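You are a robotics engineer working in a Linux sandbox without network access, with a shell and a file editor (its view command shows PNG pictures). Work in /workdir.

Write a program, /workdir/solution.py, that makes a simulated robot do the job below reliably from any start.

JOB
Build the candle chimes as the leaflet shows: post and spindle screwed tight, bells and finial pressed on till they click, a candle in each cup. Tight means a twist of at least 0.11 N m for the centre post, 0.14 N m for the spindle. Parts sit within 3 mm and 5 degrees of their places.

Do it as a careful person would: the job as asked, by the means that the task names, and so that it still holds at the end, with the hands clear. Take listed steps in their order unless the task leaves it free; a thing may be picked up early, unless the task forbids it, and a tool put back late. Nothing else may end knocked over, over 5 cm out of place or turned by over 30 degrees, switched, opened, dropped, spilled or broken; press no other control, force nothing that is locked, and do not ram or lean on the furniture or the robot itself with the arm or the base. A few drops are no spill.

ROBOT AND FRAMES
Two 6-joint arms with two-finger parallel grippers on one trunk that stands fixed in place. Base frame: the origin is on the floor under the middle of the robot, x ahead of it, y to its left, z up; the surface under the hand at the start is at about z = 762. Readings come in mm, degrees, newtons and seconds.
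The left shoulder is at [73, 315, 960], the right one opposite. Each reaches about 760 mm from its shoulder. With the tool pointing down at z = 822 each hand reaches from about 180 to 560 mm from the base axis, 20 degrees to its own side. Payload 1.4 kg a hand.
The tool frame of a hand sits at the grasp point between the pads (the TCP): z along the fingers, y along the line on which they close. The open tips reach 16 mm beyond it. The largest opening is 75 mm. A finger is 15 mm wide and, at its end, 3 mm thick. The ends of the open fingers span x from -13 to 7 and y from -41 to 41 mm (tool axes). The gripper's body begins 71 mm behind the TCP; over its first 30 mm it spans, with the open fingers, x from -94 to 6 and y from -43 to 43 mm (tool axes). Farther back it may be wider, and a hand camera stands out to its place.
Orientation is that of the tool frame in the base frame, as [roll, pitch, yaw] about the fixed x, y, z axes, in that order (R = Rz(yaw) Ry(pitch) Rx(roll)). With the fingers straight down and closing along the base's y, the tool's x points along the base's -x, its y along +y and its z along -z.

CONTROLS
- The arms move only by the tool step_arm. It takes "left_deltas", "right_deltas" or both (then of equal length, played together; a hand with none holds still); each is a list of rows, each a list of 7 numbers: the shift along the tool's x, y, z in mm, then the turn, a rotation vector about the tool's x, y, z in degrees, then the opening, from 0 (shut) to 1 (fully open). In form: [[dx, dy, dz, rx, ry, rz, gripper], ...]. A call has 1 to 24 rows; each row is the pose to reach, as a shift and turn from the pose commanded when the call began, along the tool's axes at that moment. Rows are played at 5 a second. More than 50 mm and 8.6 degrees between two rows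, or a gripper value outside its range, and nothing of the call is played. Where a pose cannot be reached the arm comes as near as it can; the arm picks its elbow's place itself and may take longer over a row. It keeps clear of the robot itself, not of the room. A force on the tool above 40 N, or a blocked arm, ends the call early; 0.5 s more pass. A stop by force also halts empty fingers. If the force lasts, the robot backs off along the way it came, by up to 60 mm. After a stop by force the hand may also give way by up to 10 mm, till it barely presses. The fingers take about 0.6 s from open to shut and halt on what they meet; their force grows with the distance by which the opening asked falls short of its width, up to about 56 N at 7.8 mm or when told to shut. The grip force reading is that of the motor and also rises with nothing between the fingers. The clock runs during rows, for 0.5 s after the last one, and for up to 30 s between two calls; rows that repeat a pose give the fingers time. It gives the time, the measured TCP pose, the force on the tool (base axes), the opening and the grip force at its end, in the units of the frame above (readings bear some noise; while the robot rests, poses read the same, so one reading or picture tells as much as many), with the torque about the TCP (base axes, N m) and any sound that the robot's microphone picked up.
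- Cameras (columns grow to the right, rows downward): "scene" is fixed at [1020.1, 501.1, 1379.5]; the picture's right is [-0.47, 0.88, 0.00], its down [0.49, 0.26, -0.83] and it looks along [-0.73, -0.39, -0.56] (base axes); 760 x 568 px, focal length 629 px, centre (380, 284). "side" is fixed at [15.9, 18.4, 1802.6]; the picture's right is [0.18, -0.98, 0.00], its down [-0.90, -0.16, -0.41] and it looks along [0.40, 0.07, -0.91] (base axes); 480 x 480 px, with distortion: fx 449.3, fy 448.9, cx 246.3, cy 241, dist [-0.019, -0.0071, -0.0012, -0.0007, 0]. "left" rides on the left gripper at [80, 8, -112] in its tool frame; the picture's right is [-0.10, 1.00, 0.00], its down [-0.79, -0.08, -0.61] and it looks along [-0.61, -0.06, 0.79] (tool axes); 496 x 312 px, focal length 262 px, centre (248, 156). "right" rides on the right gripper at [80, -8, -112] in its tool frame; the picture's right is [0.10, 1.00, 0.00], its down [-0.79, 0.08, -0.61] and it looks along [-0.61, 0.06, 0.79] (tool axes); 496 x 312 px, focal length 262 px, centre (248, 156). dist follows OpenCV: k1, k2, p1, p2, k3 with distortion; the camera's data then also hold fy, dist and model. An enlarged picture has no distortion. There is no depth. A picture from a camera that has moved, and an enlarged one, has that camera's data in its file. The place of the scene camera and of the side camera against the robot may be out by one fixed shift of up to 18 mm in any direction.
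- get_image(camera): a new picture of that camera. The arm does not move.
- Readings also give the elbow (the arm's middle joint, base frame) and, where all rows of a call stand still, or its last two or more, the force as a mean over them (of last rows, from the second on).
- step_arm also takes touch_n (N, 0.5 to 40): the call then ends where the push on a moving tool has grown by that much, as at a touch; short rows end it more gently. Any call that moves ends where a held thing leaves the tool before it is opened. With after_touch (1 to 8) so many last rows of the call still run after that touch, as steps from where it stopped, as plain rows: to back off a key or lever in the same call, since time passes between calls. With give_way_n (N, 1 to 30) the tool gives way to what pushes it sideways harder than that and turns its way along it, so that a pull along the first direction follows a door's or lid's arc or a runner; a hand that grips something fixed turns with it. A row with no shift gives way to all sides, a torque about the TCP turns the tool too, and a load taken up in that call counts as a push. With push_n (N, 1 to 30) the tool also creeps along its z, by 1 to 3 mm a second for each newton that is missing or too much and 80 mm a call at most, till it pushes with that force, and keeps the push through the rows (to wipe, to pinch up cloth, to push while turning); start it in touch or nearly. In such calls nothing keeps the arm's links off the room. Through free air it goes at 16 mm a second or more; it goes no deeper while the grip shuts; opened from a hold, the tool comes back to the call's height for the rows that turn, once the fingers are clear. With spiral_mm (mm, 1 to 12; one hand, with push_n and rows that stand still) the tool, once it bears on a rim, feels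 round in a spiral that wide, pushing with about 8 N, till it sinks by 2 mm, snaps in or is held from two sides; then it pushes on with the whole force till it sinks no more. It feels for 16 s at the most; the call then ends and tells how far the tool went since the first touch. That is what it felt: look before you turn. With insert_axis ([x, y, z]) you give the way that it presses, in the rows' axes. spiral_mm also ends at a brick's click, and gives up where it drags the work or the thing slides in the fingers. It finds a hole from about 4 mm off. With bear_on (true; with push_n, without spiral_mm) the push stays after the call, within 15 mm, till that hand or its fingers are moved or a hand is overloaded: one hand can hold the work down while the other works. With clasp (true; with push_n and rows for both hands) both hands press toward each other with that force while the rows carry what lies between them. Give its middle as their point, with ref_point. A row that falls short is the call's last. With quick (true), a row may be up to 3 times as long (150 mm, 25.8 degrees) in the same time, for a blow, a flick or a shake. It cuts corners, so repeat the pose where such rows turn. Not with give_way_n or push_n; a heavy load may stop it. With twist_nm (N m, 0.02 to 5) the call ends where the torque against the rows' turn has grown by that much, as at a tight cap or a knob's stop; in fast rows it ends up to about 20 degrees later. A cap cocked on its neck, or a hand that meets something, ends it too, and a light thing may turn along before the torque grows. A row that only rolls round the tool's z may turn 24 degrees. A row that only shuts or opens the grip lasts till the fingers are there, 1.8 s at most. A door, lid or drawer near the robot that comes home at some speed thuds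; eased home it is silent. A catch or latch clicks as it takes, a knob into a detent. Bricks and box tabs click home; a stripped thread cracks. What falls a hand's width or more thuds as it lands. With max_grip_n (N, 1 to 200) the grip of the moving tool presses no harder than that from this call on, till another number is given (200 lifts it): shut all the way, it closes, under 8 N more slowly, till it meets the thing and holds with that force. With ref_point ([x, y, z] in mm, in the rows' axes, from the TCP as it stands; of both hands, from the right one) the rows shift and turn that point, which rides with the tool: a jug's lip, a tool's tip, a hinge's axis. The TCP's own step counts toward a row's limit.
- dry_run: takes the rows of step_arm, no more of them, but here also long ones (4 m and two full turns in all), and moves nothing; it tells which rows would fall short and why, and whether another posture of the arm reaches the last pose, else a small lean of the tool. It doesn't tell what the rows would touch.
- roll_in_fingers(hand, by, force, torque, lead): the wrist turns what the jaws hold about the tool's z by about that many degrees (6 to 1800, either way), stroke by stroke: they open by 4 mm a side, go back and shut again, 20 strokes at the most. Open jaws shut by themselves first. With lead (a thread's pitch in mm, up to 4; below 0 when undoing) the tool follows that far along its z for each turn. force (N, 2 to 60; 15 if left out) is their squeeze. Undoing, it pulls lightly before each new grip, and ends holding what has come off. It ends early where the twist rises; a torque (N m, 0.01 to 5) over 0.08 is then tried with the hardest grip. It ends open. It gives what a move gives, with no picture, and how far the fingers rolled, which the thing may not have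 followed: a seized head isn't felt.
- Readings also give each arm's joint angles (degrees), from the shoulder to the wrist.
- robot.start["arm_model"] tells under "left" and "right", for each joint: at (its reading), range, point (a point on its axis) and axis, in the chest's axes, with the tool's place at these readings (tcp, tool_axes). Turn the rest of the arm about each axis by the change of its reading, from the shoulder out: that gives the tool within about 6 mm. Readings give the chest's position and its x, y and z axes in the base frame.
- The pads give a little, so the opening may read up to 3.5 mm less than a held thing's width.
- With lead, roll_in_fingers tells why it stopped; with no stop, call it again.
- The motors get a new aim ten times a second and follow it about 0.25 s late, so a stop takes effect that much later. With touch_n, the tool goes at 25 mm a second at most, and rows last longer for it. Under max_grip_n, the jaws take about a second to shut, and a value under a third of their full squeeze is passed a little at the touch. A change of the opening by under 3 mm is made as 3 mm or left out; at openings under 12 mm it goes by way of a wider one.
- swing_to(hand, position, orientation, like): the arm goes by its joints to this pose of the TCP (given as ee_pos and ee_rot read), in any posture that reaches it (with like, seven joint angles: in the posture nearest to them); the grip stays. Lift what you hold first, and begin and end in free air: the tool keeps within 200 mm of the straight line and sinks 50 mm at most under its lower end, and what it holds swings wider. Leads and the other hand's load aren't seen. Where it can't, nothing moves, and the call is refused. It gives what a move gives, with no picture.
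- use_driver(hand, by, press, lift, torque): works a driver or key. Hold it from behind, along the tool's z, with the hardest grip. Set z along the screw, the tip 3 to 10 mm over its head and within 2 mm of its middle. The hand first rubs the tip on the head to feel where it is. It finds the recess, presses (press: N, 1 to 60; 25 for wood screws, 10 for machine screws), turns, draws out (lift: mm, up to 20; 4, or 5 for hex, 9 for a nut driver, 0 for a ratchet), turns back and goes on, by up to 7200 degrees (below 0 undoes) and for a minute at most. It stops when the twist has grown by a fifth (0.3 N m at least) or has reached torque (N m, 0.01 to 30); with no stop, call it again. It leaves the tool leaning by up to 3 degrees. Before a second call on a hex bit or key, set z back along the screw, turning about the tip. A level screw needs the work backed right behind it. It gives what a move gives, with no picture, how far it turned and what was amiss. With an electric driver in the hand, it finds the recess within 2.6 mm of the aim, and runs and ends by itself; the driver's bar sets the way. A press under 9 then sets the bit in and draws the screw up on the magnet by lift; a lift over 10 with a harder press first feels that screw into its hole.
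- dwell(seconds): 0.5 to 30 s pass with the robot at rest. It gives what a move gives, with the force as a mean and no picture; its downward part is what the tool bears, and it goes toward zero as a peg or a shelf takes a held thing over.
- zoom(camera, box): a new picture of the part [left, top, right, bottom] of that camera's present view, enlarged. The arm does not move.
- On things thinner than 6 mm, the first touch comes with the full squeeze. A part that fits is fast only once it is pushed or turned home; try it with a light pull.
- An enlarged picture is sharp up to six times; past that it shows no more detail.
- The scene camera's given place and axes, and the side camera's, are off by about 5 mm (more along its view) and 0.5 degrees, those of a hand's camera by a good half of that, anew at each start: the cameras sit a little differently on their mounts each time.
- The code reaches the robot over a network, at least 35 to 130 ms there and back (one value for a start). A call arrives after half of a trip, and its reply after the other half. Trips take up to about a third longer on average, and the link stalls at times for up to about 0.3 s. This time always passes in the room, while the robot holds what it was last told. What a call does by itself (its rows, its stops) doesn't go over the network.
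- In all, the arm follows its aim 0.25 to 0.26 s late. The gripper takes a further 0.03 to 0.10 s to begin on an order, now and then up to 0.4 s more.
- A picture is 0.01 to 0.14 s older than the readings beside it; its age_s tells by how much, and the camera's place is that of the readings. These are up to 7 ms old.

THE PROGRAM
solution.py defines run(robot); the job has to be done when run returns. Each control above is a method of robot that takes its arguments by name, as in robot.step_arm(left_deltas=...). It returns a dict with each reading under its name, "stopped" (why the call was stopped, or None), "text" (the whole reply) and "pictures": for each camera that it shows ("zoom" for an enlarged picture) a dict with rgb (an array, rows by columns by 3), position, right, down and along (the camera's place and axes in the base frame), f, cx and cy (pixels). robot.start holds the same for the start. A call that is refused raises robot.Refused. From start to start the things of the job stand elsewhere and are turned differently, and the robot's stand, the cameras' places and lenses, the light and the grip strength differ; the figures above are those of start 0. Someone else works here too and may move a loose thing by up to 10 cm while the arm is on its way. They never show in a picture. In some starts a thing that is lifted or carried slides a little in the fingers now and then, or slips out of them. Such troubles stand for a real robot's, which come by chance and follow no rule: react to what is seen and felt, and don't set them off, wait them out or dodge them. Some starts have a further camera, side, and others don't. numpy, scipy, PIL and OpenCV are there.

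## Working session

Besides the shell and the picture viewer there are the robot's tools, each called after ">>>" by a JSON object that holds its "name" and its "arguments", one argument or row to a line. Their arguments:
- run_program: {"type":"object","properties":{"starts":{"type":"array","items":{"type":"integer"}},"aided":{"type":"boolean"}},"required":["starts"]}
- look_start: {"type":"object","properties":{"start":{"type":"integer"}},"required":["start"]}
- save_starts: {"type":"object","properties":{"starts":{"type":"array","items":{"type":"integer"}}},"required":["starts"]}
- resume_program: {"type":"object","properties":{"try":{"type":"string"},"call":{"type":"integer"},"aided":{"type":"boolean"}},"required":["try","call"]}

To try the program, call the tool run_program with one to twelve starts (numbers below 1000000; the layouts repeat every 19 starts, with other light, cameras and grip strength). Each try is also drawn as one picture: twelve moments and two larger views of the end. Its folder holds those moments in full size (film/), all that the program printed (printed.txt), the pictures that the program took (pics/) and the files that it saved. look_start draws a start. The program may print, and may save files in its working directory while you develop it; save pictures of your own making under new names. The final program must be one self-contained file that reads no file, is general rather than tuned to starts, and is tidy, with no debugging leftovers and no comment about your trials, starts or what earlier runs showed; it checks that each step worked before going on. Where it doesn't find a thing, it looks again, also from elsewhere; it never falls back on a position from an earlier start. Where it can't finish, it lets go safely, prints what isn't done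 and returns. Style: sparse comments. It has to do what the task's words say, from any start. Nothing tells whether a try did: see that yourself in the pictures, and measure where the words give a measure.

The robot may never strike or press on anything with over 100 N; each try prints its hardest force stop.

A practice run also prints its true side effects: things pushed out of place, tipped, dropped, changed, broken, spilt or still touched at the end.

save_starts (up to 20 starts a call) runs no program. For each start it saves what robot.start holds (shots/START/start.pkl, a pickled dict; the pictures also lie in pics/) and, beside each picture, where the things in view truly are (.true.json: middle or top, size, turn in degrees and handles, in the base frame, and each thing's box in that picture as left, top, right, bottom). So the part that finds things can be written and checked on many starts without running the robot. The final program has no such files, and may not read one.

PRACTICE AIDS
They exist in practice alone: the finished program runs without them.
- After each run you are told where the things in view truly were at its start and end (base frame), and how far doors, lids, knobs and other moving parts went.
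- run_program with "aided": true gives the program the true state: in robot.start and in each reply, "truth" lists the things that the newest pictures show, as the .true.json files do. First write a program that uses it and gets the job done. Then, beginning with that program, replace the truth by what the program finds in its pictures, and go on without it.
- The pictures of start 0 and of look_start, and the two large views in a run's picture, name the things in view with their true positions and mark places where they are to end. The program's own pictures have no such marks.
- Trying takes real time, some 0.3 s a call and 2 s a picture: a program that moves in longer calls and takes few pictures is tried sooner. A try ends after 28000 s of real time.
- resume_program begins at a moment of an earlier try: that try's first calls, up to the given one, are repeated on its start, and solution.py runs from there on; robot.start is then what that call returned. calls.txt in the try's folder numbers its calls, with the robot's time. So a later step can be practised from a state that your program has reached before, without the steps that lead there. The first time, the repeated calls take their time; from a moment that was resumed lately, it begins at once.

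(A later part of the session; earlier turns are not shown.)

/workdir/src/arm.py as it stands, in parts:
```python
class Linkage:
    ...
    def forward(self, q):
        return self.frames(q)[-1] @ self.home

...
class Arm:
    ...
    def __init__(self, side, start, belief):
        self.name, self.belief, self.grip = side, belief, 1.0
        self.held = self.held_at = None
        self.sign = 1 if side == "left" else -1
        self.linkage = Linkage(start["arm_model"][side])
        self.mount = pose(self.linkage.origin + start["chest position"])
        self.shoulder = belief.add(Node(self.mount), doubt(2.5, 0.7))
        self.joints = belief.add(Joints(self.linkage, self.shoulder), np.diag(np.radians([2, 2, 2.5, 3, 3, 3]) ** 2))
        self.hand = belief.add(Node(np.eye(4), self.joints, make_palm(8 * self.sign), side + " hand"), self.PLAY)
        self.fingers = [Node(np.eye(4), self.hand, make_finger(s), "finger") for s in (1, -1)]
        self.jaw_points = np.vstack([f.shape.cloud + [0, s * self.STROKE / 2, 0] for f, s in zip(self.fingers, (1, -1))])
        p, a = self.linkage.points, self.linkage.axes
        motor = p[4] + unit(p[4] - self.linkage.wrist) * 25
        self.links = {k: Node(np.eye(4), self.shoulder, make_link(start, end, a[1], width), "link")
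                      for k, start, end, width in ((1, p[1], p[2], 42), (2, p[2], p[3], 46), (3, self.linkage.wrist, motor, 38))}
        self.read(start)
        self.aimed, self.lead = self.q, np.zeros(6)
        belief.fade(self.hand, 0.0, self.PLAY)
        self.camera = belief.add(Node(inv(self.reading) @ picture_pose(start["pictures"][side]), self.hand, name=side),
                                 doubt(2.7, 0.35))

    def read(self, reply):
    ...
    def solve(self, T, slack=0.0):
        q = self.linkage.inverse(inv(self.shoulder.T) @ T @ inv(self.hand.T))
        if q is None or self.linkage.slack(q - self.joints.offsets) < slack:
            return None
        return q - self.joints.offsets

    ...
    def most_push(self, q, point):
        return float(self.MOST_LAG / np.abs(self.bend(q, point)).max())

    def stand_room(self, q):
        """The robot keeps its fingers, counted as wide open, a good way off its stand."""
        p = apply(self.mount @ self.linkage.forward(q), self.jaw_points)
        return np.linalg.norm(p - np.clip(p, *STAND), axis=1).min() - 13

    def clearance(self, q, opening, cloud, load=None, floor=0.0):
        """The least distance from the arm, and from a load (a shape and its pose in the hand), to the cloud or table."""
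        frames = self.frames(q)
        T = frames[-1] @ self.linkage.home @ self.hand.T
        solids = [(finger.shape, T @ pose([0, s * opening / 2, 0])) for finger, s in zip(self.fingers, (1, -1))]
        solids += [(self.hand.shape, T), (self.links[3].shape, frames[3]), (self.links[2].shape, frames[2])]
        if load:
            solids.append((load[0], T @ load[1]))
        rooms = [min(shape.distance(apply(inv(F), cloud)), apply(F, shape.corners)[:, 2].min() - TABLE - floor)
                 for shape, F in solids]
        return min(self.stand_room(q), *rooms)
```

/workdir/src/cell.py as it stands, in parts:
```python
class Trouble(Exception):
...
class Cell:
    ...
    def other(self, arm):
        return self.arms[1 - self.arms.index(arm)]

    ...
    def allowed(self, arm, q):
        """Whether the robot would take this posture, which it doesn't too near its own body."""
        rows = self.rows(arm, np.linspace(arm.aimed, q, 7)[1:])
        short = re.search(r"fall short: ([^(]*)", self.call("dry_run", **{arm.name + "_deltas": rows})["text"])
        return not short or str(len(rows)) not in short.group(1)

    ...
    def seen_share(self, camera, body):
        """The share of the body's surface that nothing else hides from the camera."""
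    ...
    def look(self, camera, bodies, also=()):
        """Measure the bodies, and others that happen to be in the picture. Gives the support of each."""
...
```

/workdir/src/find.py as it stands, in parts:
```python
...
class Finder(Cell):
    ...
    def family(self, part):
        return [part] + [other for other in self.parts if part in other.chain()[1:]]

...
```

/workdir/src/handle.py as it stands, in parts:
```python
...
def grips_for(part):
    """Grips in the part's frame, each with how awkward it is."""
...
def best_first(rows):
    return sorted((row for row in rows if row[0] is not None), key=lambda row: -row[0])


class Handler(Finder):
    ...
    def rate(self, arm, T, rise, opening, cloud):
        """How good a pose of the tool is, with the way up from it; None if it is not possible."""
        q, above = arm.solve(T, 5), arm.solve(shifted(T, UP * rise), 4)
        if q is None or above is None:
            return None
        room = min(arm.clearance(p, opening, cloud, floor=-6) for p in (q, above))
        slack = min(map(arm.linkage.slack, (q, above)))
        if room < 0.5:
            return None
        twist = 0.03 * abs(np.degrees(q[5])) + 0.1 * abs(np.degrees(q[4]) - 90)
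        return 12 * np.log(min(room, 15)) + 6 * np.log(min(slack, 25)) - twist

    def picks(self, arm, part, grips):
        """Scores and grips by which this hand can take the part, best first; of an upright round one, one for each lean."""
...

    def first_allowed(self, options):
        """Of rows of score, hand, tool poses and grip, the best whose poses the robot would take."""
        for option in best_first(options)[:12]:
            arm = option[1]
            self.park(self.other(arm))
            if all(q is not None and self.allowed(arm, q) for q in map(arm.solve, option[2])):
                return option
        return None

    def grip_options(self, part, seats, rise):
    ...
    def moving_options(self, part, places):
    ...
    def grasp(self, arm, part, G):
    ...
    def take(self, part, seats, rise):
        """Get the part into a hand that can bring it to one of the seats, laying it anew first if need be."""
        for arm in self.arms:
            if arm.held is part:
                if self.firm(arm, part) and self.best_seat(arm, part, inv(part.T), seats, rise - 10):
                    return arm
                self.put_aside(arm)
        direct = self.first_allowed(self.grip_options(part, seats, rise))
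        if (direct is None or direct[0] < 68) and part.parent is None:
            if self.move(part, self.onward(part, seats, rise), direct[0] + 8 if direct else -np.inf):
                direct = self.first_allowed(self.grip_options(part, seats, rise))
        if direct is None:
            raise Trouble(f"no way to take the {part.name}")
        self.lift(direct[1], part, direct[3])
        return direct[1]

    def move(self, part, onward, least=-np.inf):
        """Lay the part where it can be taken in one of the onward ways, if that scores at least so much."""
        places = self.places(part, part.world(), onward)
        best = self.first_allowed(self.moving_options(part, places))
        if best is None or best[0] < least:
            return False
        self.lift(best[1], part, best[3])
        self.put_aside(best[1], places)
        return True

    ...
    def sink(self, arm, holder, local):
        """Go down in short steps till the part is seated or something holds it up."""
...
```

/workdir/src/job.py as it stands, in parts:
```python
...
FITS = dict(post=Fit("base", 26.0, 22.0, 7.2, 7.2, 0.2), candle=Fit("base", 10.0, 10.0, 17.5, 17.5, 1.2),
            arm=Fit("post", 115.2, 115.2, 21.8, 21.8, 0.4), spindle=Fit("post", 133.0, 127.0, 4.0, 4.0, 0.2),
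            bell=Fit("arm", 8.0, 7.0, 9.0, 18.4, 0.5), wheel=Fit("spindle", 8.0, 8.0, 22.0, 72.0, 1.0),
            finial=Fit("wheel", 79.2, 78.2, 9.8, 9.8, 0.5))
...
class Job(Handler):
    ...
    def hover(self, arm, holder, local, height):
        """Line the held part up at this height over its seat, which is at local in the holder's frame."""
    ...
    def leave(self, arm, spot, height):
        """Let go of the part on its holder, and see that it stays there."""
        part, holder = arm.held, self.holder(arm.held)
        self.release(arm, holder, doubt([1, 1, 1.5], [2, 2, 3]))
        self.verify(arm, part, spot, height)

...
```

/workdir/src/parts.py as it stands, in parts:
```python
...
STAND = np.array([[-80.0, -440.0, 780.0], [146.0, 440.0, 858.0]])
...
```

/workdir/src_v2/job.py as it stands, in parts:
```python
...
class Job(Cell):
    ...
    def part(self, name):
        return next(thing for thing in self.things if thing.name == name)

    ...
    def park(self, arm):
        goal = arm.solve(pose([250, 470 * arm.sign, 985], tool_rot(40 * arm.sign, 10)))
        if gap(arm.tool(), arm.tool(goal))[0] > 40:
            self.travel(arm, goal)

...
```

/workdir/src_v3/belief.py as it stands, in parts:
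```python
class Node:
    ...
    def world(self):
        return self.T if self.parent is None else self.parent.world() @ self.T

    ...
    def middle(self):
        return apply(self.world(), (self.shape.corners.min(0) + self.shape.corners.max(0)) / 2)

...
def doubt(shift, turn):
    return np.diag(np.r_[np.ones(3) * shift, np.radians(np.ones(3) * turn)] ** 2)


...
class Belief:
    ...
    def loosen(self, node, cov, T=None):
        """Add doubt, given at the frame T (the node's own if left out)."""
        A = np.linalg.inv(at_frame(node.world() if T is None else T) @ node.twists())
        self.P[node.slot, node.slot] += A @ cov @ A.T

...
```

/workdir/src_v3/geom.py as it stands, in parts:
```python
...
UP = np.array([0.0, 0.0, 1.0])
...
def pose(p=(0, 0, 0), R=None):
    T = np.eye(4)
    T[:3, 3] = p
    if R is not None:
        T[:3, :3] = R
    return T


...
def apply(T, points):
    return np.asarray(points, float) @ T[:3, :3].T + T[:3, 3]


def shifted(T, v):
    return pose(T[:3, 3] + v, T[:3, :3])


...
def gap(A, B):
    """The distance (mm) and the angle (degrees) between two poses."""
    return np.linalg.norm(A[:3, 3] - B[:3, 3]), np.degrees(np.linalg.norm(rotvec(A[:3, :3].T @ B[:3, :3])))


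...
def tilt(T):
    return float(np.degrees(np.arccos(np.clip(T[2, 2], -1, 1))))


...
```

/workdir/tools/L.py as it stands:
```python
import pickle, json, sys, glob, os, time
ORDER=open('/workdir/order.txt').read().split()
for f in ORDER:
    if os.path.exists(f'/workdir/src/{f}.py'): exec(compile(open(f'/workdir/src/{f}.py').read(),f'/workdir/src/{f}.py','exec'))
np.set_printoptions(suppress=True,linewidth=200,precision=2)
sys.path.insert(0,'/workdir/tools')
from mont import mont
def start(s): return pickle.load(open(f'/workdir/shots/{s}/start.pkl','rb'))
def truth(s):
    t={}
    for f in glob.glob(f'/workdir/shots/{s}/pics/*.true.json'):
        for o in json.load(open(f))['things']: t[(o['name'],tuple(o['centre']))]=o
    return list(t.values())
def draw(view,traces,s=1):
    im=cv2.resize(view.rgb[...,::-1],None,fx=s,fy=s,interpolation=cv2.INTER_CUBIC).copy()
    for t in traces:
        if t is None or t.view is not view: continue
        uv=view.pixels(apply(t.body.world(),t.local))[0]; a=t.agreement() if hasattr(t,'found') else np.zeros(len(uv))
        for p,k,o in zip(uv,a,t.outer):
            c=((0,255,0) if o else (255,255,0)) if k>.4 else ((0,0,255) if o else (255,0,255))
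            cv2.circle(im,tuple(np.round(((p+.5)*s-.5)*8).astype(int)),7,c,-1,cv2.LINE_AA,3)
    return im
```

```bash
cd /workdir && cat src/job.py; cat dev.py; cat exp/cfg.py
```

```text
Fit = collections.namedtuple("Fit", "holder landing home depth over play")
FITS = dict(post=Fit("base", 26.0, 22.0, 7.2, 7.2, 0.2), candle=Fit("base", 10.0, 10.0, 17.5, 17.5, 1.2),
            arm=Fit("post", 115.2, 115.2, 21.8, 21.8, 0.4), spindle=Fit("post", 133.0, 127.0, 4.0, 4.0, 0.2),
            bell=Fit("arm", 8.0, 7.0, 9.0, 18.4, 0.5), wheel=Fit("spindle", 8.0, 8.0, 22.0, 72.0, 1.0),
            finial=Fit("wheel", 79.2, 78.2, 9.8, 9.8, 0.5))
TORQUES = dict(post=0.5, spindle=0.37)
ANY_WAY = range(0, 360, 20)
Step = collections.namedtuple("Step", "text action part spot", defaults=[(0, 0)])


class Job(Handler):
    """Builds the chimes."""

    def __init__(self, robot):
        super().__init__(robot)
        self.done = set()

    def holder(self, part):
        return self.named(FITS[part.name].holder)[0]

    def hover(self, arm, holder, local, height):
        """Line the held part up at this height over its seat, which is at local in the holder's frame."""
        part = arm.held
        for _ in range(7):
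            self.belief.loosen(part, doubt([0.2, 0, 0.2], [0, 0.3, 0]), arm.tool() @ pose(PAD))
            supports = self.watch(arm, [part, holder], self.things)
            if supports[1] == 0 and not any(self.watch(arm, [self.base])):
                raise Lost(self.base)
            if not supports[0]:
                self.refit(arm)
            seen = offset(part, holder, local)
            for _ in range(5):
                now = offset(part, holder, local)
                if np.hypot(*now[:2, 3]) < 0.7 and tilt(now) < 1.0 and -1.2 < now[2, 3] - height < 2.5:
                    break
                above = height + 0.25 * max(0.0, now[2, 3] - height - 4)
                self.line(arm, shifted(self.aim(arm, holder.world() @ local), UP * above), step=5, rest=0)
            if np.hypot(*seen[:2, 3]) < 1.6 and tilt(seen) < 1.6 and seen[2, 3] < height + 5:
                break

    def enter(self, arm, holder, local):
        """Lower the held part onto its seat; where it stands on the rim, try again a little aside."""
        part, depth = arm.held, FITS[arm.held.name].depth
        for attempt in range(9):
            aside = shifted(local, level(137.5 * attempt) * 0.55 * np.sqrt(max(0, attempt - 1)))
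            self.hover(arm, holder, aside, depth + 3.5)
            self.sink(arm, holder, aside)
            self.watch(arm, [part, holder])
            left = offset(part, holder, local)[2, 3]
            if left < min(depth / 2, 3.0):
                return
            self.line(arm, shifted(arm.tool(), UP * (depth + 4 - left)), step=3, rest=0)
        raise Trouble(f"the {part.name} would not go on")

    def bring(self, part, spot, yaws):
        """Fetch the part and lower it onto its holder at this spot. Gives the hand that holds it there."""
        fit, holder = FITS[part.name], self.holder(part)

        def seats():
            return spun(holder.world() @ pose([*spot, fit.landing]), yaws)

        arm = self.take(part, seats(), fit.over + 16)
        best = self.best_seat(arm, part, inv(part.T), seats(), fit.over + 6)
        if best is None:
            raise Trouble(f"the {part.name} lies badly in the hand")
        local = inv(holder.world()) @ best[1]
        self.haunts[part].append((holder, local))
        self.travel(arm, shifted(best[1] @ inv(part.T), UP * (fit.over + 16)))
        self.enter(arm, holder, local)
        return arm

    def leave(self, arm, spot, height):
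        """Let go of the part on its holder, and see that it stays there."""
        part, holder = arm.held, self.holder(arm.held)
        self.release(arm, holder, doubt([1, 1, 1.5], [2, 2, 3]))
        self.verify(arm, part, spot, height)

    def verify(self, arm, part, spot, height):
        holder, play, local = self.holder(part), FITS[part.name].play, pose([*spot, height])
        if not self.watch(arm, [part, holder], self.things)[0]:
            raise Lost(part)
        off = offset(part, holder, local)
        if np.hypot(*off[:2, 3]) > 3.5 or abs(off[2, 3]) > 2.5 or tilt(off) > 5:
            raise Trouble(f"the {part.name} doesn't sit right")
        self.belief.tie(part, holder, local, [play, play, 0.5, 2 * play, 2 * play, np.inf])

    def place(self, part, spot, yaws=ANY_WAY):
        self.leave(self.bring(part, spot, yaws), spot, FITS[part.name].home)

    def draw_out(self):
        """What lies too near the stand for a proper grip is drawn out before the candles are in the way."""
        for part in [thing for thing in self.things if thing.parent is None and lying(thing) and thing.middle()[0] < 230]:
            grips = grips_for(part)
            if not any(self.picks(arm, part, grips) for arm in self.arms):
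                self.move(part, [(0.0, arm, G) for arm in self.arms for G, _ in grips[:3:2]])

    def place_candle(self, part, cup):
        """A candle that has sunk against the side of its cup is set in anew."""
        if part not in [arm.held for arm in self.arms]:
            self.draw_out()
        for _ in range(3):
            self.place(part, cup)
            if tilt(part.world()) < 2.8:
                break

    def place_arm(self, part, spot):
        """The arm lies midway between the candles."""
        between = heading((inv(self.holder(part).world()) @ self.base.world())[:3, 0])
        self.place(part, spot, between + np.arange(0, 360, 90))
        if abs(wrap(heading((inv(self.base.world()) @ part.world())[:3, 0]), 90)) > 3:
            raise Trouble("the arm lies askew")

    def bear(self, arm, part, newtons, home):
        """Push straight down on the part; the joints stay near home, their angles before the push."""
        goal = 0.3 * home + 0.7 * arm.q + newtons * arm.bend(arm.q, part.world()[:3, 3])
        return self.command(arm, list(np.linspace(arm.aimed, goal, 4)[1:]) + [goal])

    def swing(self, arm, part, angle, newtons=0.0, **options):
        """Turn the tool about the part's axis by this angle, pushing down; gives why it stopped short."""
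        start, axis = arm.tool(), part.world()[:3, 3]
        steps = np.linspace(0, angle, int(abs(angle) / 7.8) + 2)[1:]
        path = [arm.solve(turned_about(start, axis, UP * np.radians(a)), -4) for a in steps]
        path = list(itertools.takewhile(lambda q: q is not None, path))
        return self.play(arm, path, rest=0, push=newtons and (newtons, axis), **options) if path else "out of reach"

    def start_thread(self, part):
        arm = self.bring(part, (0, 0), ANY_WAY)
        cloud, turn = self.cloud(arm), 0
        while turn < 48:
            q = arm.solve(turned_about(arm.tool(), part.world()[:3, 3], -UP * np.radians(turn + 8)), 4)
            if q is None or arm.clearance(q, arm.opening + 16, cloud) < 5 or not self.allowed(arm, q):
                break
            turn += 8
        self.swing(arm, part, -turn, twist_nm=0.2)
        self.leave(arm, (0, 0), FITS[part.name].landing)

    def arc(self, arm, part, pitch):
        """The widest range of headings through which the open hand can turn about an upright part."""
        cloud, width = self.cloud(arm, alone=True), GRIPS[part.name].width
        runs = [[]]
        for yaw in self.azimuth(arm, part.middle()) + np.arange(-104, 105, 8):
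            q = arm.solve(pose(part.world()[:3, 3]) @ grip_on(part.name, yaw, pitch), 7)
            if q is not None and arm.clearance(q, width + 18, cloud) > 3.5:
                runs[-1].append(yaw)
            else:
                runs.append([])
        return max(runs, key=len)

    def tighten(self, arm, part, room):
        """Push down, so that the base can't turn along, and turn on by degrees. Tells whether the twist was reached."""
        self.jaws(arm, 0, rest=2, max_grip_n=200)
        start, home, axis, torque = arm.tool(), arm.q, part.world()[:3, 3], TORQUES[part.name]
        newtons, angle = min(12.0, 0.85 * arm.most_push(home, axis)), 0.0
        for share in (0.35, 0.7, 1):
            self.bear(arm, part, newtons * share, home)
        while angle < room and arm.torque[2] < torque:
            angle += 1.0 if arm.torque[2] > 0.18 else 2.5
            q = arm.solve(turned_about(start, axis, -UP * np.radians(angle)), -4)
            if q is None or self.command(arm, [q + newtons * arm.bend(q, axis)] * 2):
                break
        tight = arm.torque[2] >= torque
        self.bear(arm, part, newtons / 2, arm.q)
        return tight

    def screw(self, part):
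        """Turn the part down stroke by stroke till it is tight."""
        grip, holder = GRIPS[part.name], self.holder(part)

        def at(yaw):
            return pose(part.world()[:3, 3]) @ grip_on(part.name, yaw, pitch)

        def facing():
            return arc[0] + wrap(heading(arm.tool()[:3, 1]) - 90 - arc[0] - 90) + 90

        arcs = [(arm, pitch, self.arc(arm, part, pitch)) for arm in self.arms for pitch in grip.leans]
        arm, pitch, arc = max(arcs, key=lambda option: min(len(option[2]), 23) - abs(option[1]) / 10)
        self.park(self.other(arm))
        for end in (0, -1):
            while len(arc) > 4 and not self.allowed(arm, arm.solve(shifted(at(arc[end]), -UP * 12), -30)):
                arc.pop(end)
        if len(arc) < 5:
            raise Trouble(f"no room to turn the {part.name}")
        arc = arc[(len(arc) - 23) // 2:][:23] if len(arc) > 23 else arc
        self.approach(arm, part, inv(part.world()) @ at(arc[len(arc) // 2]))
        for _ in range(int(3000 / (arc[-1] - arc[0] - 10)) + 3):
            self.swing(arm, part, arc[-1] - facing())
            if not any(self.look(arm.name, [part, holder], self.things)) and not any(self.second_look([part, holder])):
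                raise Lost(part)
            self.settle(arm, at(facing()), 1.0, 3)
            self.close(arm, part, 25)
            self.bear(arm, part, 4, arm.q)
            stop = self.swing(arm, part, arc[0] + 8 - facing(), 4, twist_nm=0.18)
            tight = stop and self.tighten(arm, part, min(28, facing() - arc[0]))
            self.bear(arm, part, 0, arm.q)
            self.jaws(arm, grip.width + 20, rest=2)
            self.belief.loosen(part, doubt([0, 0, 0.5], [0, 0, 20]))
            self.belief.loosen(self.base, doubt([2, 2, 0], [0, 0, 7]) if stop else doubt([1, 1, 0], [0, 0, 1.5]))
            if tight:
                self.rise(arm, headroom(part, inv(part.world()) @ arm.tool()))
                self.watch(arm, [self.base], self.things)
                return self.verify(arm, part, (0, 0), FITS[part.name].home)
        raise Trouble(f"the {part.name} doesn't get tight")

    def press(self, part, spot):
        """Press the part till it clicks, with a steep grip; the wrist is too soft for any other."""
        arm = next((arm for arm in self.arms if arm.held is part), None)
        if arm and arm.most_push(arm.q, part.world()[:3, 3]) < 20:
            self.leave(arm, spot, FITS[part.name].landing)
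            arm = None
        if arm is None:
            options = [(score + 3 * min(26, arm.most_push(arm.solve(part.world() @ G), part.world()[:3, 3])), arm, [part.world() @ G], G)
                       for arm in self.arms for score, G in self.picks(arm, part, grips_for(part))]
            best = self.first_allowed(options)
            if best is None:
                raise Trouble(f"no way to press the {part.name}")
            arm = best[1]
            self.grasp(arm, part, best[3])
        home, most, newtons = arm.q, min(31.0, arm.most_push(arm.q, part.world()[:3, 3])), 0.0
        while newtons < most and not self.clicked():
            newtons = min(most, newtons + (4 if newtons < 12 else 2.5))
            if self.bear(arm, part, newtons, home):
                newtons = 0.0
                break
        for share in (0.6, 0.3, 0):
            self.bear(arm, part, newtons * share, home)
        self.leave(arm, spot, FITS[part.name].home)
        if not self.clicked():
            raise Trouble(f"the {part.name} didn't click")

    def clicked(self):
        return any("snap" in sound or "click" in sound for sound in self.sounds)

    def press_on(self, part, spot):
        if not self.sits(part, spot):
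            self.sounds.clear()
            self.bring(part, spot, ANY_WAY)
        self.press(part, spot)

    def screw_on(self, part, spot):
        if not self.sits(part, spot):
            self.start_thread(part)
        self.screw(part)

    def sits(self, part, spot):
        """Whether the part is on its holder, if not yet home."""
        if part.parent is not self.holder(part):
            return False
        off = offset(part, part.parent, pose([*spot, FITS[part.name].landing]))
        return np.hypot(*off[:2, 3]) < 3.5 and off[2, 3] < 2.5 and tilt(off) < 8

    def recover(self, trouble):
        """Back away upward, and find again what has slipped or been moved."""
        lost = [trouble.part] if isinstance(trouble, Lost) else []
        for arm in self.arms:
            with contextlib.suppress(Trouble):
                self.command(arm, [arm.q] * 3)
            arm.held_at = arm.opening
            if arm.held and arm.opening < 2.5:
                self.belief.hand_over(arm.held, None)
                lost.append(arm.held)
                arm.held = None
            if arm.held is None and arm.opening < 36:
                self.jaws(arm, 36, rest=2)
            unknown = arm.held and isinstance(trouble, Slipped) and not self.refit(arm)
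            self.back_off(arm)
            if unknown:
                self.put_aside(arm)
        self.floor = TALLEST
        try:
            near = next((part.middle() for part in lost), self.base.middle()) * [1, 1, 0] + UP * TABLE
            for part in lost:
                self.trace(part)
            self.search(near, True)
        finally:
            self.floor = 0.0

    def trace(self, part):
        """Look for a lost part where it was last set or taken; else forget it, or what has been moved with it."""
        root = part.chain()[-1]
        if root is not part and not self.stays(root):
            return self.forget(root)
        for holder, local in self.haunts[part][::-1][:2]:
            self.belief.put(part, local, doubt([1.5, 1.5, 2], [3, 3, 3]), holder)
            if self.stays(part):
                return None
        self.belief.hand_over(part, None)
        self.done.discard(part)
        return self.forget(part)

    def stays(self, part):
        arm = self.arms[int(part.middle()[1] < 0)]
        self.visit(arm, part.middle(), 0, 15)
        return any(support and support > 0.55 for support in self.watch(arm, self.family(part)[:3]))

    def steps(self):
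        """The leaflet's steps, in its order."""
        post, arm, spindle, wheel, finial = (self.named(name)[0] for name in ("post", "arm", "spindle", "wheel", "finial"))
        cups = [level(45 + 90 * k)[:2] * CUP_RADIUS for k in range(4)]
        cups.sort(key=lambda cup: -np.linalg.norm(apply(self.base.world(), [*cup, 0]) - self.rack.middle() + [150, 0, 0]))
        candles = [Step(f"candle {k + 1} in its cup", self.place_candle, candle, cups[k])
                   for k, candle in enumerate(self.named("candle"))]
        bells = [Step(f"bell {k + 1} pressed on", self.press_on, bell, ((1 - 2 * k) * PEG_RADIUS, 0))
                 for k, bell in enumerate(self.named("bell"))]
        return [Step("post screwed tight", self.screw_on, post), *candles, Step("bell arm on the post", self.place_arm, arm),
                Step("spindle screwed tight", self.screw_on, spindle), *bells,
                Step("vane wheel on the spindle", self.place, wheel), Step("finial pressed on", self.press_on, finial)]

    def perform(self, step):
        for arm in self.arms:
            if arm.held not in (None, step.part):
                self.put_aside(arm)
        step.action(step.part, step.spot)
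        self.done.add(step.part)
        self.doubted.clear()

    def inspect(self):
        """A last look, with the hands clear, that nothing has been knocked out of its place."""
        for arm in self.arms:
            self.park(arm)
        self.review()
        for candle in self.named("candle"):
            self.belief.loosen(candle, doubt([0.3, 0.3, 0], [2, 2, 0]))
            for camera in self.fixed:
                if self.seen_share(camera, candle) > 0.6:
                    self.look(camera, [candle])
            if tilt(candle.world()) > 4.2:
                self.done.discard(candle)
                raise Trouble("a candle leans")

    def build(self, steps):
        """Do the first step that isn't done, till none is left."""
        trouble, troubles = None, collections.Counter()
        while True:
            try:
                if trouble:
                    self.recover(trouble)
                    trouble = None
                left = [step for step in steps if step.part not in self.done]
                if not left:
                    return self.inspect()
                self.perform(left[0])
            except Trouble as new:
                trouble = new
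                troubles[len(self.done)] += 1
                if isinstance(new, Missing) or troubles[len(self.done)] > 8:
                    raise

    def withdraw(self):
        for arm in self.arms:
            if arm.held:
                with contextlib.suppress(Trouble):
                    self.put_aside(arm)
            arm.held = None
            with contextlib.suppress(Trouble):
                self.jaws(arm, max(arm.opening, 36), rest=2)
                self.back_off(arm)
                self.park(arm)


def run(robot):
    job, steps = Job(robot), None
    try:
        job.survey()
        steps = job.steps()
        job.build(steps)
    except Trouble as trouble:
        left = ", ".join(step.text for step in steps if step.part not in job.done) if steps else "all of it"
        print(f"Stopped, because {trouble}. Not done: {left or 'the last check'}.")
    job.withdraw()
import pickle as _pk, sys as _sys, types as _ty, os as _os, time as _time, traceback as _tb
np.set_printoptions(suppress=True,linewidth=200,precision=1)
_LOG=open('log.txt','w')
_OPEN=[None]
def say(*a,key=None):
    if key is None or key!=_OPEN[0]: print(file=_LOG); key and print(key,end=' ',file=_LOG)
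    _OPEN[0]=key; print(*a,end=' ',file=_LOG,flush=True)
_DUMP=open('calls.pkl','wb'); _N=[0]; _T=[0.]
def _short(a): return ' '.join(('%s=%s'%(k[:6],v) if not k.endswith('deltas') else '%s%d %.1fmm %.1fd g%.0f'%(k[0].upper(),len(v),np.linalg.norm(v[-1][:3]),np.linalg.norm(v[-1][3:6]),75*v[-1][6])) for k,v in a.items() if k not in('box','insert_axis','position','orientation','like') and v is not None)
_call=Cell.call
def _c(s,name,**a):
    try: r=_call(s,name,**a)
    except Trouble as e: say('  REFUSED',name,e); raise
    _N[0]+=1
    if 'truth' in r: s.truth=r['truth']
    if name not in('zoom','get_image'): _pk.dump((_N[0],name,a,{k:v for k,v in r.items() if k not in('pictures','truth')}),_DUMP); _DUMP.flush()
    if name=='dry_run':
        if 'fall short' in r['text']: say('  #%d dry_run'%_N[0],r['text'][:260].replace('\n',' '))
    elif name not in('zoom','get_image'):
        h=[x for x in s.arms if x.name+'_deltas' in a or a.get('hand')==x.name]
        x=h[0] if h else s.arms[1]; _T[0]=r['time_s']
        std={'stops so far','time_s','stopped','text','pictures','truth','chest position','chest axes'}
        extra={k:v for k,v in r.items() if k not in std and not k.startswith('stopped') and not k.startswith(('left_','right_')) and 'joints allow' not in k}
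        say('  #%d t%.0f %s > %.1f %.1f %.1f F%.0f,%.0f,%.0f M%.2f op%.1f sq%.0f %s %s'%(_N[0],r['time_s'],_short(a),*x.tool()[:3,3],*x.force,x.torque[2],x.opening,x.squeeze,(r['stopped'] or '').replace('stopped in ','').replace(' hand)',')')[:90],extra or ''))
    return r
Cell.call=_c
_reg=register
def register(belief,view,body,bodies):
    before=inv(view.camera.world())@body.world(); t=_reg(belief,view,body,bodies)
    if not hasattr(view,'im'):
        view.im=np.ascontiguousarray(view.rgb[...,::-1]).copy(); view.n=_N[0]; view.k=0
    if t is not None:
        uv=view.pixels(apply(body.world(),t.local))[0]
        for p,k,o in zip(uv,t.agreement(),t.outer):
            c=((0,255,0) if o else (255,255,0)) if k>.4 else ((0,0,255) if o else (255,0,255))
            cv2.circle(view.im,tuple(np.round(p*8).astype(int)),6,c,-1,cv2.LINE_AA,3)
        d=gap(before,inv(view.camera.world())@body.world())
        view.k+=1; cv2.putText(view.im,'%s %.2f s%.1f'%(body.name,t.support(),t.surprise),(2,11*view.k),0,.38,(255,0,0))
        say('%s %.0f%s/%.1f'%(body.name[:4],100*t.support(),'!%.0f'%t.surprise if t.surprise>3 else '',d[0]),key='   @%d %s:'%(view.n,view.camera.name))
    cv2.imwrite('v%04d_%s.jpg'%(view.n,view.camera.name),view.im,[1,88])
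    return t
def _wrap(cls,name,before=None,after=None):
    f=getattr(cls,name)
    def g(s,*a,**k):
        if before: before(s,*a,**k)
        t=_time.process_time(); r=f(s,*a,**k)
        if after: after(s,r,_time.process_time()-t,*a,**k)
        return r
    setattr(cls,name,g)
def _gd(G):
    z=G[:3,2]; return 'lean %.0f toward %.0f'%(180-tilt(G),heading(G[:3,1])-90)
def _off(T): return '%.1f,%.1f,%.1f tilt %.1f yaw %.0f'%(*T[:3,3],tilt(T),heading(T[:3,0]))
_wrap(Chart,'guesses',after=lambda s,r,t,fam,*a: say(' guess %s %s cpu%.1f'%(fam[0].name,'%.2f at %s'%(r[0][0],r[0][1][:3,3]) if r else None,t)))
_wrap(Finder,'confirm',after=lambda s,r,t,ch,p,*a: say(' confirm',p.name,r,p.middle() if r else ''))
_wrap(Finder,'chart',after=lambda s,r,t,c: (say(' chart',c,'@%d'%_N[0]),cv2.imwrite('c%04d_%s.jpg'%(_N[0],c),r.view.rgb[...,::-1],[1,90])))
_wrap(Cell,'route',after=lambda s,r,t,a,g,m: (r is None or len(r)>2 or t>1) and say(' route',a.name,r and len(r),'cpu%.1f'%t))
_wrap(Handler,'first_allowed',after=lambda s,r,t,o: say(' OPTION of %d:'%len(o),r and '%.0f %s %s'%(r[0],r[1].name,[(_gd(T),T[:3,3]) for T in r[2]])))
for _n in('take','grasp','move','put_aside','release','check','approach'): _wrap(Handler,_n,before=lambda s,*a,_n=_n,**k: say('-- %s'%_n,*[x.name for x in a if hasattr(x,'name')]))
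for _n in('enter','start_thread','screw','press','stays','tighten','trace','inspect'): _wrap(Job,_n,before=lambda s,*a,_n=_n,**k: say('-- %s'%_n,*[x.name for x in a if hasattr(x,'name')]))
_wrap(Handler,'lift',after=lambda s,r,t,a,p,G: say(' in hand',_off(G@p.T)))
_wrap(Handler,'refit',after=lambda s,r,t,a: say(' REFIT',r,a.held.name,'pad in part %s cpu%.1f'%(apply(inv(a.held.T),PAD),t),'lean %.0f'%(180-tilt(inv(a.held.T)))))
_wrap(Job,'hover',after=lambda s,r,t,a,h,l,z: say(' hover',_off(offset(a.held,h,l))))
_wrap(Handler,'sink',after=lambda s,r,t,a,h,l: say(' sunk',_off(offset(a.held,h,l))))
_wrap(Job,'tighten',after=lambda s,r,t,*a: say(' tight',r))
_wrap(Job,'verify',after=lambda s,r,t,a,p,spot,z: say(' VERIFIED',p.name,_off(offset(p,s.holder(p),pose([*spot,z])))))
_wrap(Job,'recover',before=lambda s,e: say('TROUBLE',repr(e),'t%.0f #%d'%(_T[0],_N[0]),' <'.join('%s:%d'%(f.name,f.lineno) for f in _tb.extract_tb(e.__traceback__)[::-1] if f.name!='g')))
_NAMES={'chime base':'base','centre post':'post','bell arm':'arm','vane wheel':'wheel','spindle':'spindle','flame finial':'finial','bell':'bell','chime candle':'candle','candle rack':'rack','leaflet':'leaflet'}
def tell(s,names=None):
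    for o in getattr(s,'truth',None) or []:
        n=_NAMES.get(o['name'])
        if n and (names is None or n in names): say('%s %d,%d,%d y%d t%d f%d;'%(n,*o['centre'],o['yaw'],o['tilt'],o['foot_top_z'][0]),key='    TRUE')
def state(s):
    for p in s.things: say('%s %d,%d,%d y%d t%d;'%(p.name,*p.middle(),heading(p.world()[:3,0]),tilt(p.world())),key='BELIEF')
_mod=_ty.ModuleType('devmod'); _sys.modules['devmod']=_mod
def _register_types():
    for k,v in list(globals().items()):
        if isinstance(v,type) and v.__module__ in(__name__,'builtins','devmod') and v.__qualname__==k and k[0]!='_':
            try: v.__module__='devmod'; setattr(_mod,k,v)
            except TypeError: pass
def checkpoint(s,tag,extra=None):
    _register_types()
    r=s.robot; s.robot=None; fr=s.frames; s.frames={k:copy.copy(v) for k,v in fr.items()}
    for v in s.frames.values(): v.rgb=v.colour=v.tint=None
    _pk.dump((_N[0],s,extra),open('ck_%s.pkl'%tag,'wb')); s.robot=r; s.frames=fr; say('CHECKPOINT',tag,'call',_N[0],'t%.0f cpu%.0f'%(_T[0],_time.process_time()))
def resume(robot,path):
    _register_types()
    _N[0],s,extra=_pk.load(open(path,'rb')); s.robot=robot; s.shapes=make_shapes()
    for b in s.parts: b.shape=s.shapes[b.name]
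    if 'left_ee_pos' in robot.start:
        for a in s.arms: a.read(robot.start)
    return s,extra
RESUME=None; NO_SIDE=lambda st: False; UNTIL=99; HOOK=None; _STEPS=[]; _SEEN=set()
class _Enough(Exception): pass
def _before(s,st):
    k=[x.text for x in _STEPS].index(st.text)
    if k not in _SEEN: _SEEN.add(k); state(s); checkpoint(s,str(k),(k,[x.spot for x in _STEPS]))
    if k>=UNTIL: raise _Enough()
    say('STEP',k,st.text)
_wrap(Job,'perform',before=_before)
def run(robot):
    try:
        if RESUME:
            job,(k0,spots)=resume(robot,RESUME)
        else:
            if NO_SIDE(robot.start): robot.start['pictures'].pop('side',None); say('NO SIDE')
            job=Job(robot); job.survey(); spots=None
        _STEPS[:]=job.steps()
        if spots is not None: _STEPS[:]=[st._replace(spot=c) for st,c in zip(_STEPS,spots)]
        if HOOK: HOOK(job)
        job.build(_STEPS)
        say('DONE'); state(job)
    except _Enough: pass
    except Trouble as e:
        say('STOPPED',repr(e),_tb.format_exc()); print('stopped',e)
    except Exception:
        say('CRASH',_tb.format_exc()); print('crash',_tb.format_exc()[-300:]); return
    job.withdraw(); say('END t%.0f cpu%.0f'%(_T[0],_time.process_time()))
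_wrap(Job,'verify',after=lambda s,r,t,a,p,spot,z: tell(s,[p.name]))
_wrap(Job,'recover',after=lambda s,r,t,e: (tell(s),state(s)))
RESUME='/workdir/runs/023_start2/ck_10.pkl'
def HOOK(job):
    st=_STEPS[10]; f=st.part; w=job.named('wheel')[0]; sp=job.named('spindle')[0]
    def meas(tag):
        job.belief.loosen(w,doubt([1,1,.3],[2.5,2.5,3]),pose(w.middle()))
        for cam in job.fixed: job.look(cam,[w,f,job.base])
        say('EXP',tag,'wheel',_off(offset(w,sp,pose([0,0,8]))),'dir %.0f'%heading(w.world()[:3,2]),'finial',_off(offset(f,sp,pose([0,0,86.2]))))
        tell(job,['wheel','finial'])
    job.perform(st); meas('first')
    job.call('dwell',seconds=20); meas('dwell')
    for dx,dy in [(0,0),(0,0),(0,0),(1.5,0),(0,0),(0,1.5),(0,0),(-1.5,0),(0,0)]:
        try:
            best=job.first_allowed([(s,a,[f.world()@G],G) for a in job.arms for s,G in job.picks(a,f,grips_for(f))])
            arm=best[1]; job.grasp(arm,f,best[3])
            local=pose([dx,dy,86.2])
            job.belief.loosen(w,doubt([1,1,1],[2.5,2.5,3]),pose(w.middle()))
            job.hover(arm,sp,local,2.0)
            job.sink(arm,sp,local)
            job.belief.loosen(w,doubt([1,1,1],[2.5,2.5,3]),pose(w.middle()))
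            job.leave(arm,(0,0),78.2); meas('%s %s'%(dx,dy))
        except Trouble as e:
            job.recover(e)
    raise _Enough()
```

View /workdir/start0/pics/000_scene.png

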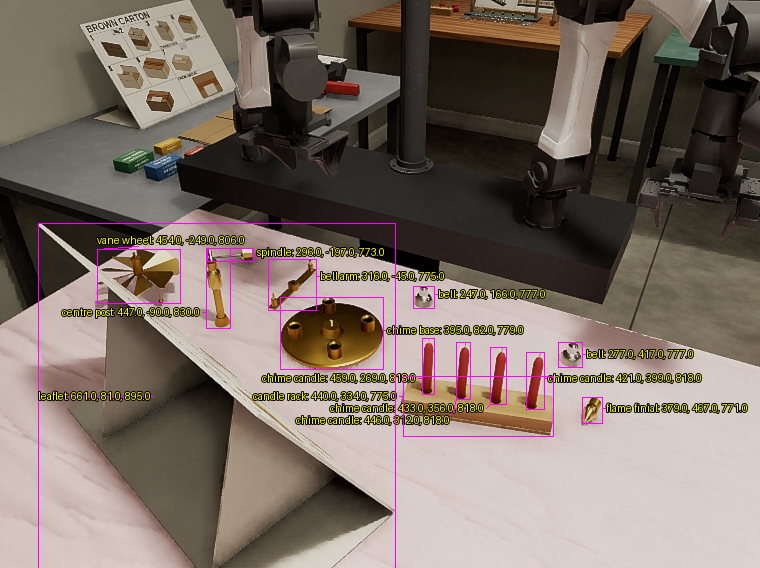

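```bash
cd /workdir && cat tools/selfc2.py; cat exp/selfc.py; cat tools/ck.py; cat tools/plan2.py; ls cks tools exp; ls runs | tail -40
```

```text
exec(open('tools/selfc.py').read().split("for v in ([88")[0].replace('print(','(lambda *a:0)('))
M=np.array([[60,300*s,918.9] for s in sg])
cam=pt([88,8,-123]); palm=pt([-45,0,-80]); tip=pt([0,0,-10]); mot=pt([-45,0,-170])
box=lambda P: np.linalg.norm(P+M-np.clip(P+M,*STAND),axis=1)
trunk=lambda P: np.hypot(*(P+M)[:,:2].T)
F=dict(camup=sd(cam,S,E),camsh=np.linalg.norm(cam-S,axis=1),camcol=sd(cam,lo*.6,lo*0),cambox=box(cam),palmup=sd(palm,S,E),motup=sd(mot,S,E),tipup=np.minimum(sd(tip,S,E),sd(tip,lo*.6,0*lo)),camtr=trunk(cam),palmtr=trunk(palm),tiptr=trunk(tip),mottr=trunk(mot))
for k,v in F.items(): print(k,np.sort(v[ok])[:6].round(),((v<np.sort(v[ok])[0])&~ok).sum())
m=np.min([F['camup']-62,F['camsh']-72,F['cambox']-40,F['palmup']-120,F['motup']-125,F['tipup']-82],0)
print('missed',((m>0)&~ok).sum(),'false',((m<0)&ok).sum())
print(list(F))
for i in np.flatnonzero((m>0)&~ok): print([int(v[i]) for v in F.values()],(Ts[i,:3,3]+M[i]).round())
def run(robot):
    import pickle
    job=Job(robot); rng=np.random.default_rng(1); out=[]
    for arm in job.arms[::-1]: job.park(arm)
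    for arm in job.arms:
        n=0
        while n<450:
            az=rng.uniform(-100,35)*arm.sign; r=rng.uniform(100,270); z=rng.uniform(785,1080)
            p=arm.mount[:3,3]*[1,1,0]+level(az)*r+UP*z
            T=pose(p,tool_rot(az+rng.uniform(-1,1)*rng.choice([40,120]),rng.uniform(-35,60)))
            q=arm.solve(T,3)
            if q is None or arm.stand_room(q)<3: continue
            rows=job.rows(arm,np.linspace(arm.aimed,q,7)[1:])
            t=job.call('dry_run',**{arm.name+'_deltas':rows})['text']
            short=re.search(r"fall short: ([^(]*)",t)
            out.append((arm.name,q,not short or '6' not in short.group(1),t[:300])); n+=1
    pickle.dump(out,open('selfc.pkl','wb'))
exec(open('/workdir/tools/L.py').read())
import types
_mod=types.ModuleType('devmod'); sys.modules['devmod']=_mod
for k,v in list(globals().items()):
    if isinstance(v,type): setattr(_mod,k,v)
def ck(path):
    n,s,extra=pickle.load(open(path,'rb')); s.shapes=make_shapes()
    for b in s.parts: b.shape=s.shapes[b.name]
    return s,extra
exec(open('/workdir/tools/ck.py').read())
def parked(job):
    for a in job.arms:
        q=a.solve(pose([250, 470 * a.sign, 985], tool_rot(40 * a.sign, 10))); a.joints.q=q; a.joints.nudge(np.zeros(6)); a.aimed=q
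        for k,l in a.links.items(): l.T=a.joints.links[k]
def gd(T): return 'lean %d/%d'%(180-tilt(T),wrap(heading(T[:3,1])-90))
def load(s):
    job,_=ck(f'/workdir/cks/{s}.pkl'); parked(job)
    class R: start=start(s)
    fresh=Job(R()); job.stand=fresh.stand
    for k,v in vars(fresh).items():
        if not hasattr(job,k): setattr(job,k,v)
    for a,b in zip(job.arms,fresh.arms): a.jaw_points=b.jaw_points; a.held_at=None
    across = [thing.middle()[1] for thing in job.things]; job.span=(min(across),max(across))
    return job
def plan(job,only=None):
    out=[]
    for st in job.steps():
        p=st.part; spot=st.spot; fit=FITS[p.name]; h=job.holder(p); yaws=ANY_WAY
        if st.text.startswith('candle 1'):
            for x in [t for t in job.things if t.parent is None and lying(t) and t.middle()[0]<230]:
                g=grips_for(x)
                if not any(job.picks(a,x,g) for a in job.arms):
                    u=best_first(job.moving_options(x,job.places(x,x.world(),[(0.,a,G) for a in job.arms for G,_ in g[:3:2]])))
                    out.append('DRAW %s'%x.name+str([(int(o[0]),o[1].name,gd(o[2][0]),int(o[1].stand_room(o[1].solve(o[2][0]))),o[2][1][:2,3].round()) for o in u]))
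                    if u: x.T=u[0][2][1]@inv(u[0][3])
        if p.name=='arm': yaws=heading((inv(h.world()) @ job.base.world())[:3, 0])+np.arange(0,360,90)
        seats=spun(h.world()@pose([*spot,fit.landing]),yaws); seat=seats[0]
        if only is None or p.name in only:
            t=time.process_time(); o=sorted(job.grip_options(p,seats,fit.over+16),key=lambda o:-o[0])
            txt='%s %s'%(p.name[:4],'%d%s'%(o[0][0],o[0][1].name[0]) if o else 'NONE')
            if o and only: txt+=' '+gd(o[0][2][0])
            if (not o or o[0][0]<68) and p.parent is None:
                pl=job.places(p,p.world(),job.onward(p,seats,fit.over+16)); u=best_first(job.moving_options(p,pl))
                if u: T=u[0][2][0]; sl=np.degrees(np.arcsin(T[:3,1]@p.world()[:3,2])); ro=np.degrees(np.arcsin(T[2,1])); rm=u[0][1].stand_room(u[0][1].solve(T))
                txt+=' turn(%d) %s'%(len(pl),'%d%s %s slant %d roll %d stand %d to %s'%(u[0][0],u[0][1].name[0],gd(T),sl,ro,rm,u[0][2][1][:2,3].round()) if u else 'NONE')
            out.append(txt+(' (%.0fs)'%(time.process_time()-t) if time.process_time()-t>3 else ''))
        p.parent=h; p.T=inv(h.world())@shifted(seat,UP*(fit.home-fit.landing))
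    return out
if __name__=='__main__':
    only=sys.argv[2].split(',') if len(sys.argv)>2 else None
    for s in (range(19) if sys.argv[1]=='all' else map(int,sys.argv[1].split(','))):
        print('%2d'%s,'; '.join(plan(load(s),only)),flush=True)
cks:
0.pkl
1.pkl
10.pkl
11.pkl
12.pkl
13.pkl
14.pkl
15.pkl
16.pkl
17.pkl
18.pkl
2.pkl
3.pkl
4.pkl
5.pkl
6.pkl
7.pkl
8.pkl
9.pkl

exp:
basic.py
cfg.py
common.py
e1.py
e2.py
probe.py
selfc.py
x1.py
x2.py
x3.py
x4.py
x5.py
x6.py

tools:
L.py
body.py
body2.py
body3.py
calib.py
cand.py
ck.py
dyn.py
fake.py
fing.py
lib.py
mont.py
plan.py
plan2.py
reach.py
rect.py
selfc.py
selfc2.py
surv.py
016_start9
017_start1
017_start10
017_start11
017_start12
017_start2
017_start3
017_start4
017_start5
017_start6
017_start7
017_start8
017_start9
018_start0
018_start3
019_start0
019_start3
020_start13
020_start14
020_start15
020_start16
020_start17
020_start18
021_start10
021_start2
022_start11
023_start10
023_start11
023_start13
023_start17
023_start18
023_start2
023_start3
023_start5
023_start7
023_start9
024_start17
025_start17
026_start2
027_start11
```

```bash
cd /workdir && cp -r src src_v4 && python3 - <<'P'
import re
def sub(path, old, new, n=1):
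    s=open(path).read(); assert s.count(old)>=1, (path, old[:60]); assert n!=1 or s.count(old)==1,(path,old[:60],s.count(old)); open(path,'w').write(s.replace(old,new))

# --- self clearance
sub('src/arm.py','''    def stand_room(self, q):
        """The robot keeps its fingers, counted as wide open, a good way off its stand."""
        p = apply(self.mount @ self.linkage.forward(q), self.jaw_points)
        return np.linalg.norm(p - np.clip(p, *STAND), axis=1).min() - 13
''','''    def own_room(self, q):
        """The robot keeps its hand, counted as wide open, a good way off its stand and its upper arm."""
        frames = [self.mount @ F for F in self.linkage.frames(q)]
        T = frames[-1] @ self.linkage.home
        jaws, (shoulder, elbow) = apply(T, self.jaw_points), apply(frames[1], self.linkage.points[1:3])
        hand = apply(T, [(88, 8 * self.sign, -123), (-45, 0, -80), (-45, 0, -170), (0, 0, -10)])
        along = np.clip((hand - shoulder) @ (elbow - shoulder) / np.sum((elbow - shoulder) ** 2), 0, 1)
        rooms = np.linalg.norm(hand - shoulder - np.outer(along, elbow - shoulder), axis=1) - [66, 120, 125, 82]
        return min(*rooms, np.linalg.norm(jaws - np.clip(jaws, *STAND), axis=1).min() - 13,
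                   np.linalg.norm(hand[0] - np.clip(hand[0], *STAND)) - 36)
''')
sub('src/arm.py','self.stand_room(q), *rooms','self.own_room(q), *rooms')
sub('src/arm.py','''        self.held = self.held_at = None
''','''        self.held, self.held_at, self.refused = None, None, []
''')

sub('src/handle.py','''        if q is None or above is None:
            return None
        room =''','''        if q is None or above is None or any(max(np.divide(gap(T, bad), (20, 10))) < 1 for bad in arm.refused):
            return None
        room =''')
sub('src/handle.py','''    def first_allowed(self, options):
        """Of rows of score, hand, tool poses and grip, the best whose poses the robot would take."""
        for option in best_first(options)[:12]:
            arm = option[1]
            self.park(self.other(arm))
            if all(q is not None and self.allowed(arm, q) for q in map(arm.solve, option[2])):
                return option
        return None
''','''    def takes(self, arm, T):
        """Whether the robot would take this pose and the one above it; a refusal is kept in mind."""
        self.park(self.other(arm))
        if all(q is not None and self.allowed(arm, q) for q in map(arm.solve, (T, shifted(T, UP * 40)))):
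            return True
        arm.refused.append(T)
        return False

    def choose(self, options, *arguments):
        """Of the rows of score, hand, tool poses and grip that options gives, the best that the robot would take."""
        for _ in range(6):
            rows = best_first(options(*arguments))[:5]
            best = next((row for row in rows if all(self.takes(row[1], T) for T in row[2])), None)
            if best or not rows:
                return best
        return None
''')
sub('src/handle.py','self.first_allowed(self.grip_options(part, seats, rise))','self.choose(self.grip_options, part, seats, rise)',2)
sub('src/handle.py','self.first_allowed(self.moving_options(part, places))','self.choose(self.moving_options, part, places)')

# --- regrip, straighten
sub('src/job.py','''        if arm is None:
            options = [(score + 3 * min(26, arm.most_push(arm.solve(part.world() @ G), part.world()[:3, 3])), arm, [part.world() @ G], G)
                       for arm in self.arms for score, G in self.picks(arm, part, grips_for(part))]
            best = self.first_allowed(options)
            if best is None:
                raise Trouble(f"no way to press the {part.name}")
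            arm = best[1]
            self.grasp(arm, part, best[3])
        home,''','''        arm = arm or self.regrip(part)
        if arm is None:
            raise Trouble(f"no way to press the {part.name}")
        home,''')
sub('src/job.py','''    def draw_out(self):''','''    def regrip(self, part):
        """Take hold of a part on its holder, as steeply as can be. Gives the hand, or None if there is no room."""
        def options():
            T = part.world()
            return [(score + 3 * min(26, arm.most_push(arm.solve(T @ G), T[:3, 3])), arm, [T @ G], G)
                    for arm in self.arms for score, G in self.picks(arm, part, grips_for(part))]

        best = self.choose(options)
        if best:
            self.grasp(best[1], part, best[3])
        return best and best[1]

    def lean(self, part):
        """Measure by how much a part that sits loosely on its holder leans."""
        self.belief.loosen(part, doubt([0.3, 0.3, 0], [2, 2, 0]), pose(apply(part.world(), UP * (70 * (part.name == "wheel")))))
        for camera in self.fixed:
            if self.seen_share(camera, part) > 0.6:
                self.look(camera, self.family(part))
        return tilt(part.world())

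    def straighten(self, part, spot, most):
        """Set upright, on its seat, a candle or the finial with the wheel under it, if it leans by more than this."""
        loose = part.parent if part.name == "finial" else part
        holder, home = self.holder(loose), FITS[part.name].home
        local = pose([*spot, home + (FITS["wheel"].home if loose is not part else 0.0)])
        for _ in range(3):
            arm = self.lean(loose) > most and self.regrip(part)
            if not arm:
                return
            self.haunts[part] = self.haunts[part][-1:]
            if loose is not part:
                self.belief.loosen(loose, doubt(1, [2.5, 2.5, 3]), pose(loose.middle()))
            self.hover(arm, holder, local, 1.5)
            self.sink(arm, holder, local)
            if loose is not part:
                self.belief.loosen(loose, doubt(1, [2.5, 2.5, 3]), pose(loose.middle()))
            self.leave(arm, spot, home)

    def draw_out(self):''')
P
grep -n "first_allowed\|stand_room" -r src dev.py tools/plan2.py
```

```text
dev.py:57:_wrap(Handler,'first_allowed',after=lambda s,r,t,o: say(' OPTION of %d:'%len(o),r and '%.0f %s %s'%(r[0],r[1].name,[(_gd(T),T[:3,3]) for T in r[2]])))
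tools/plan2.py:25:                    out.append('DRAW %s'%x.name+str([(int(o[0]),o[1].name,gd(o[2][0]),int(o[1].stand_room(o[1].solve(o[2][0]))),o[2][1][:2,3].round()) for o in u]))
tools/plan2.py:35:                if u: T=u[0][2][0]; sl=np.degrees(np.arcsin(T[:3,1]@p.world()[:3,2])); ro=np.degrees(np.arcsin(T[2,1])); rm=u[0][1].stand_room(u[0][1].solve(T))
```

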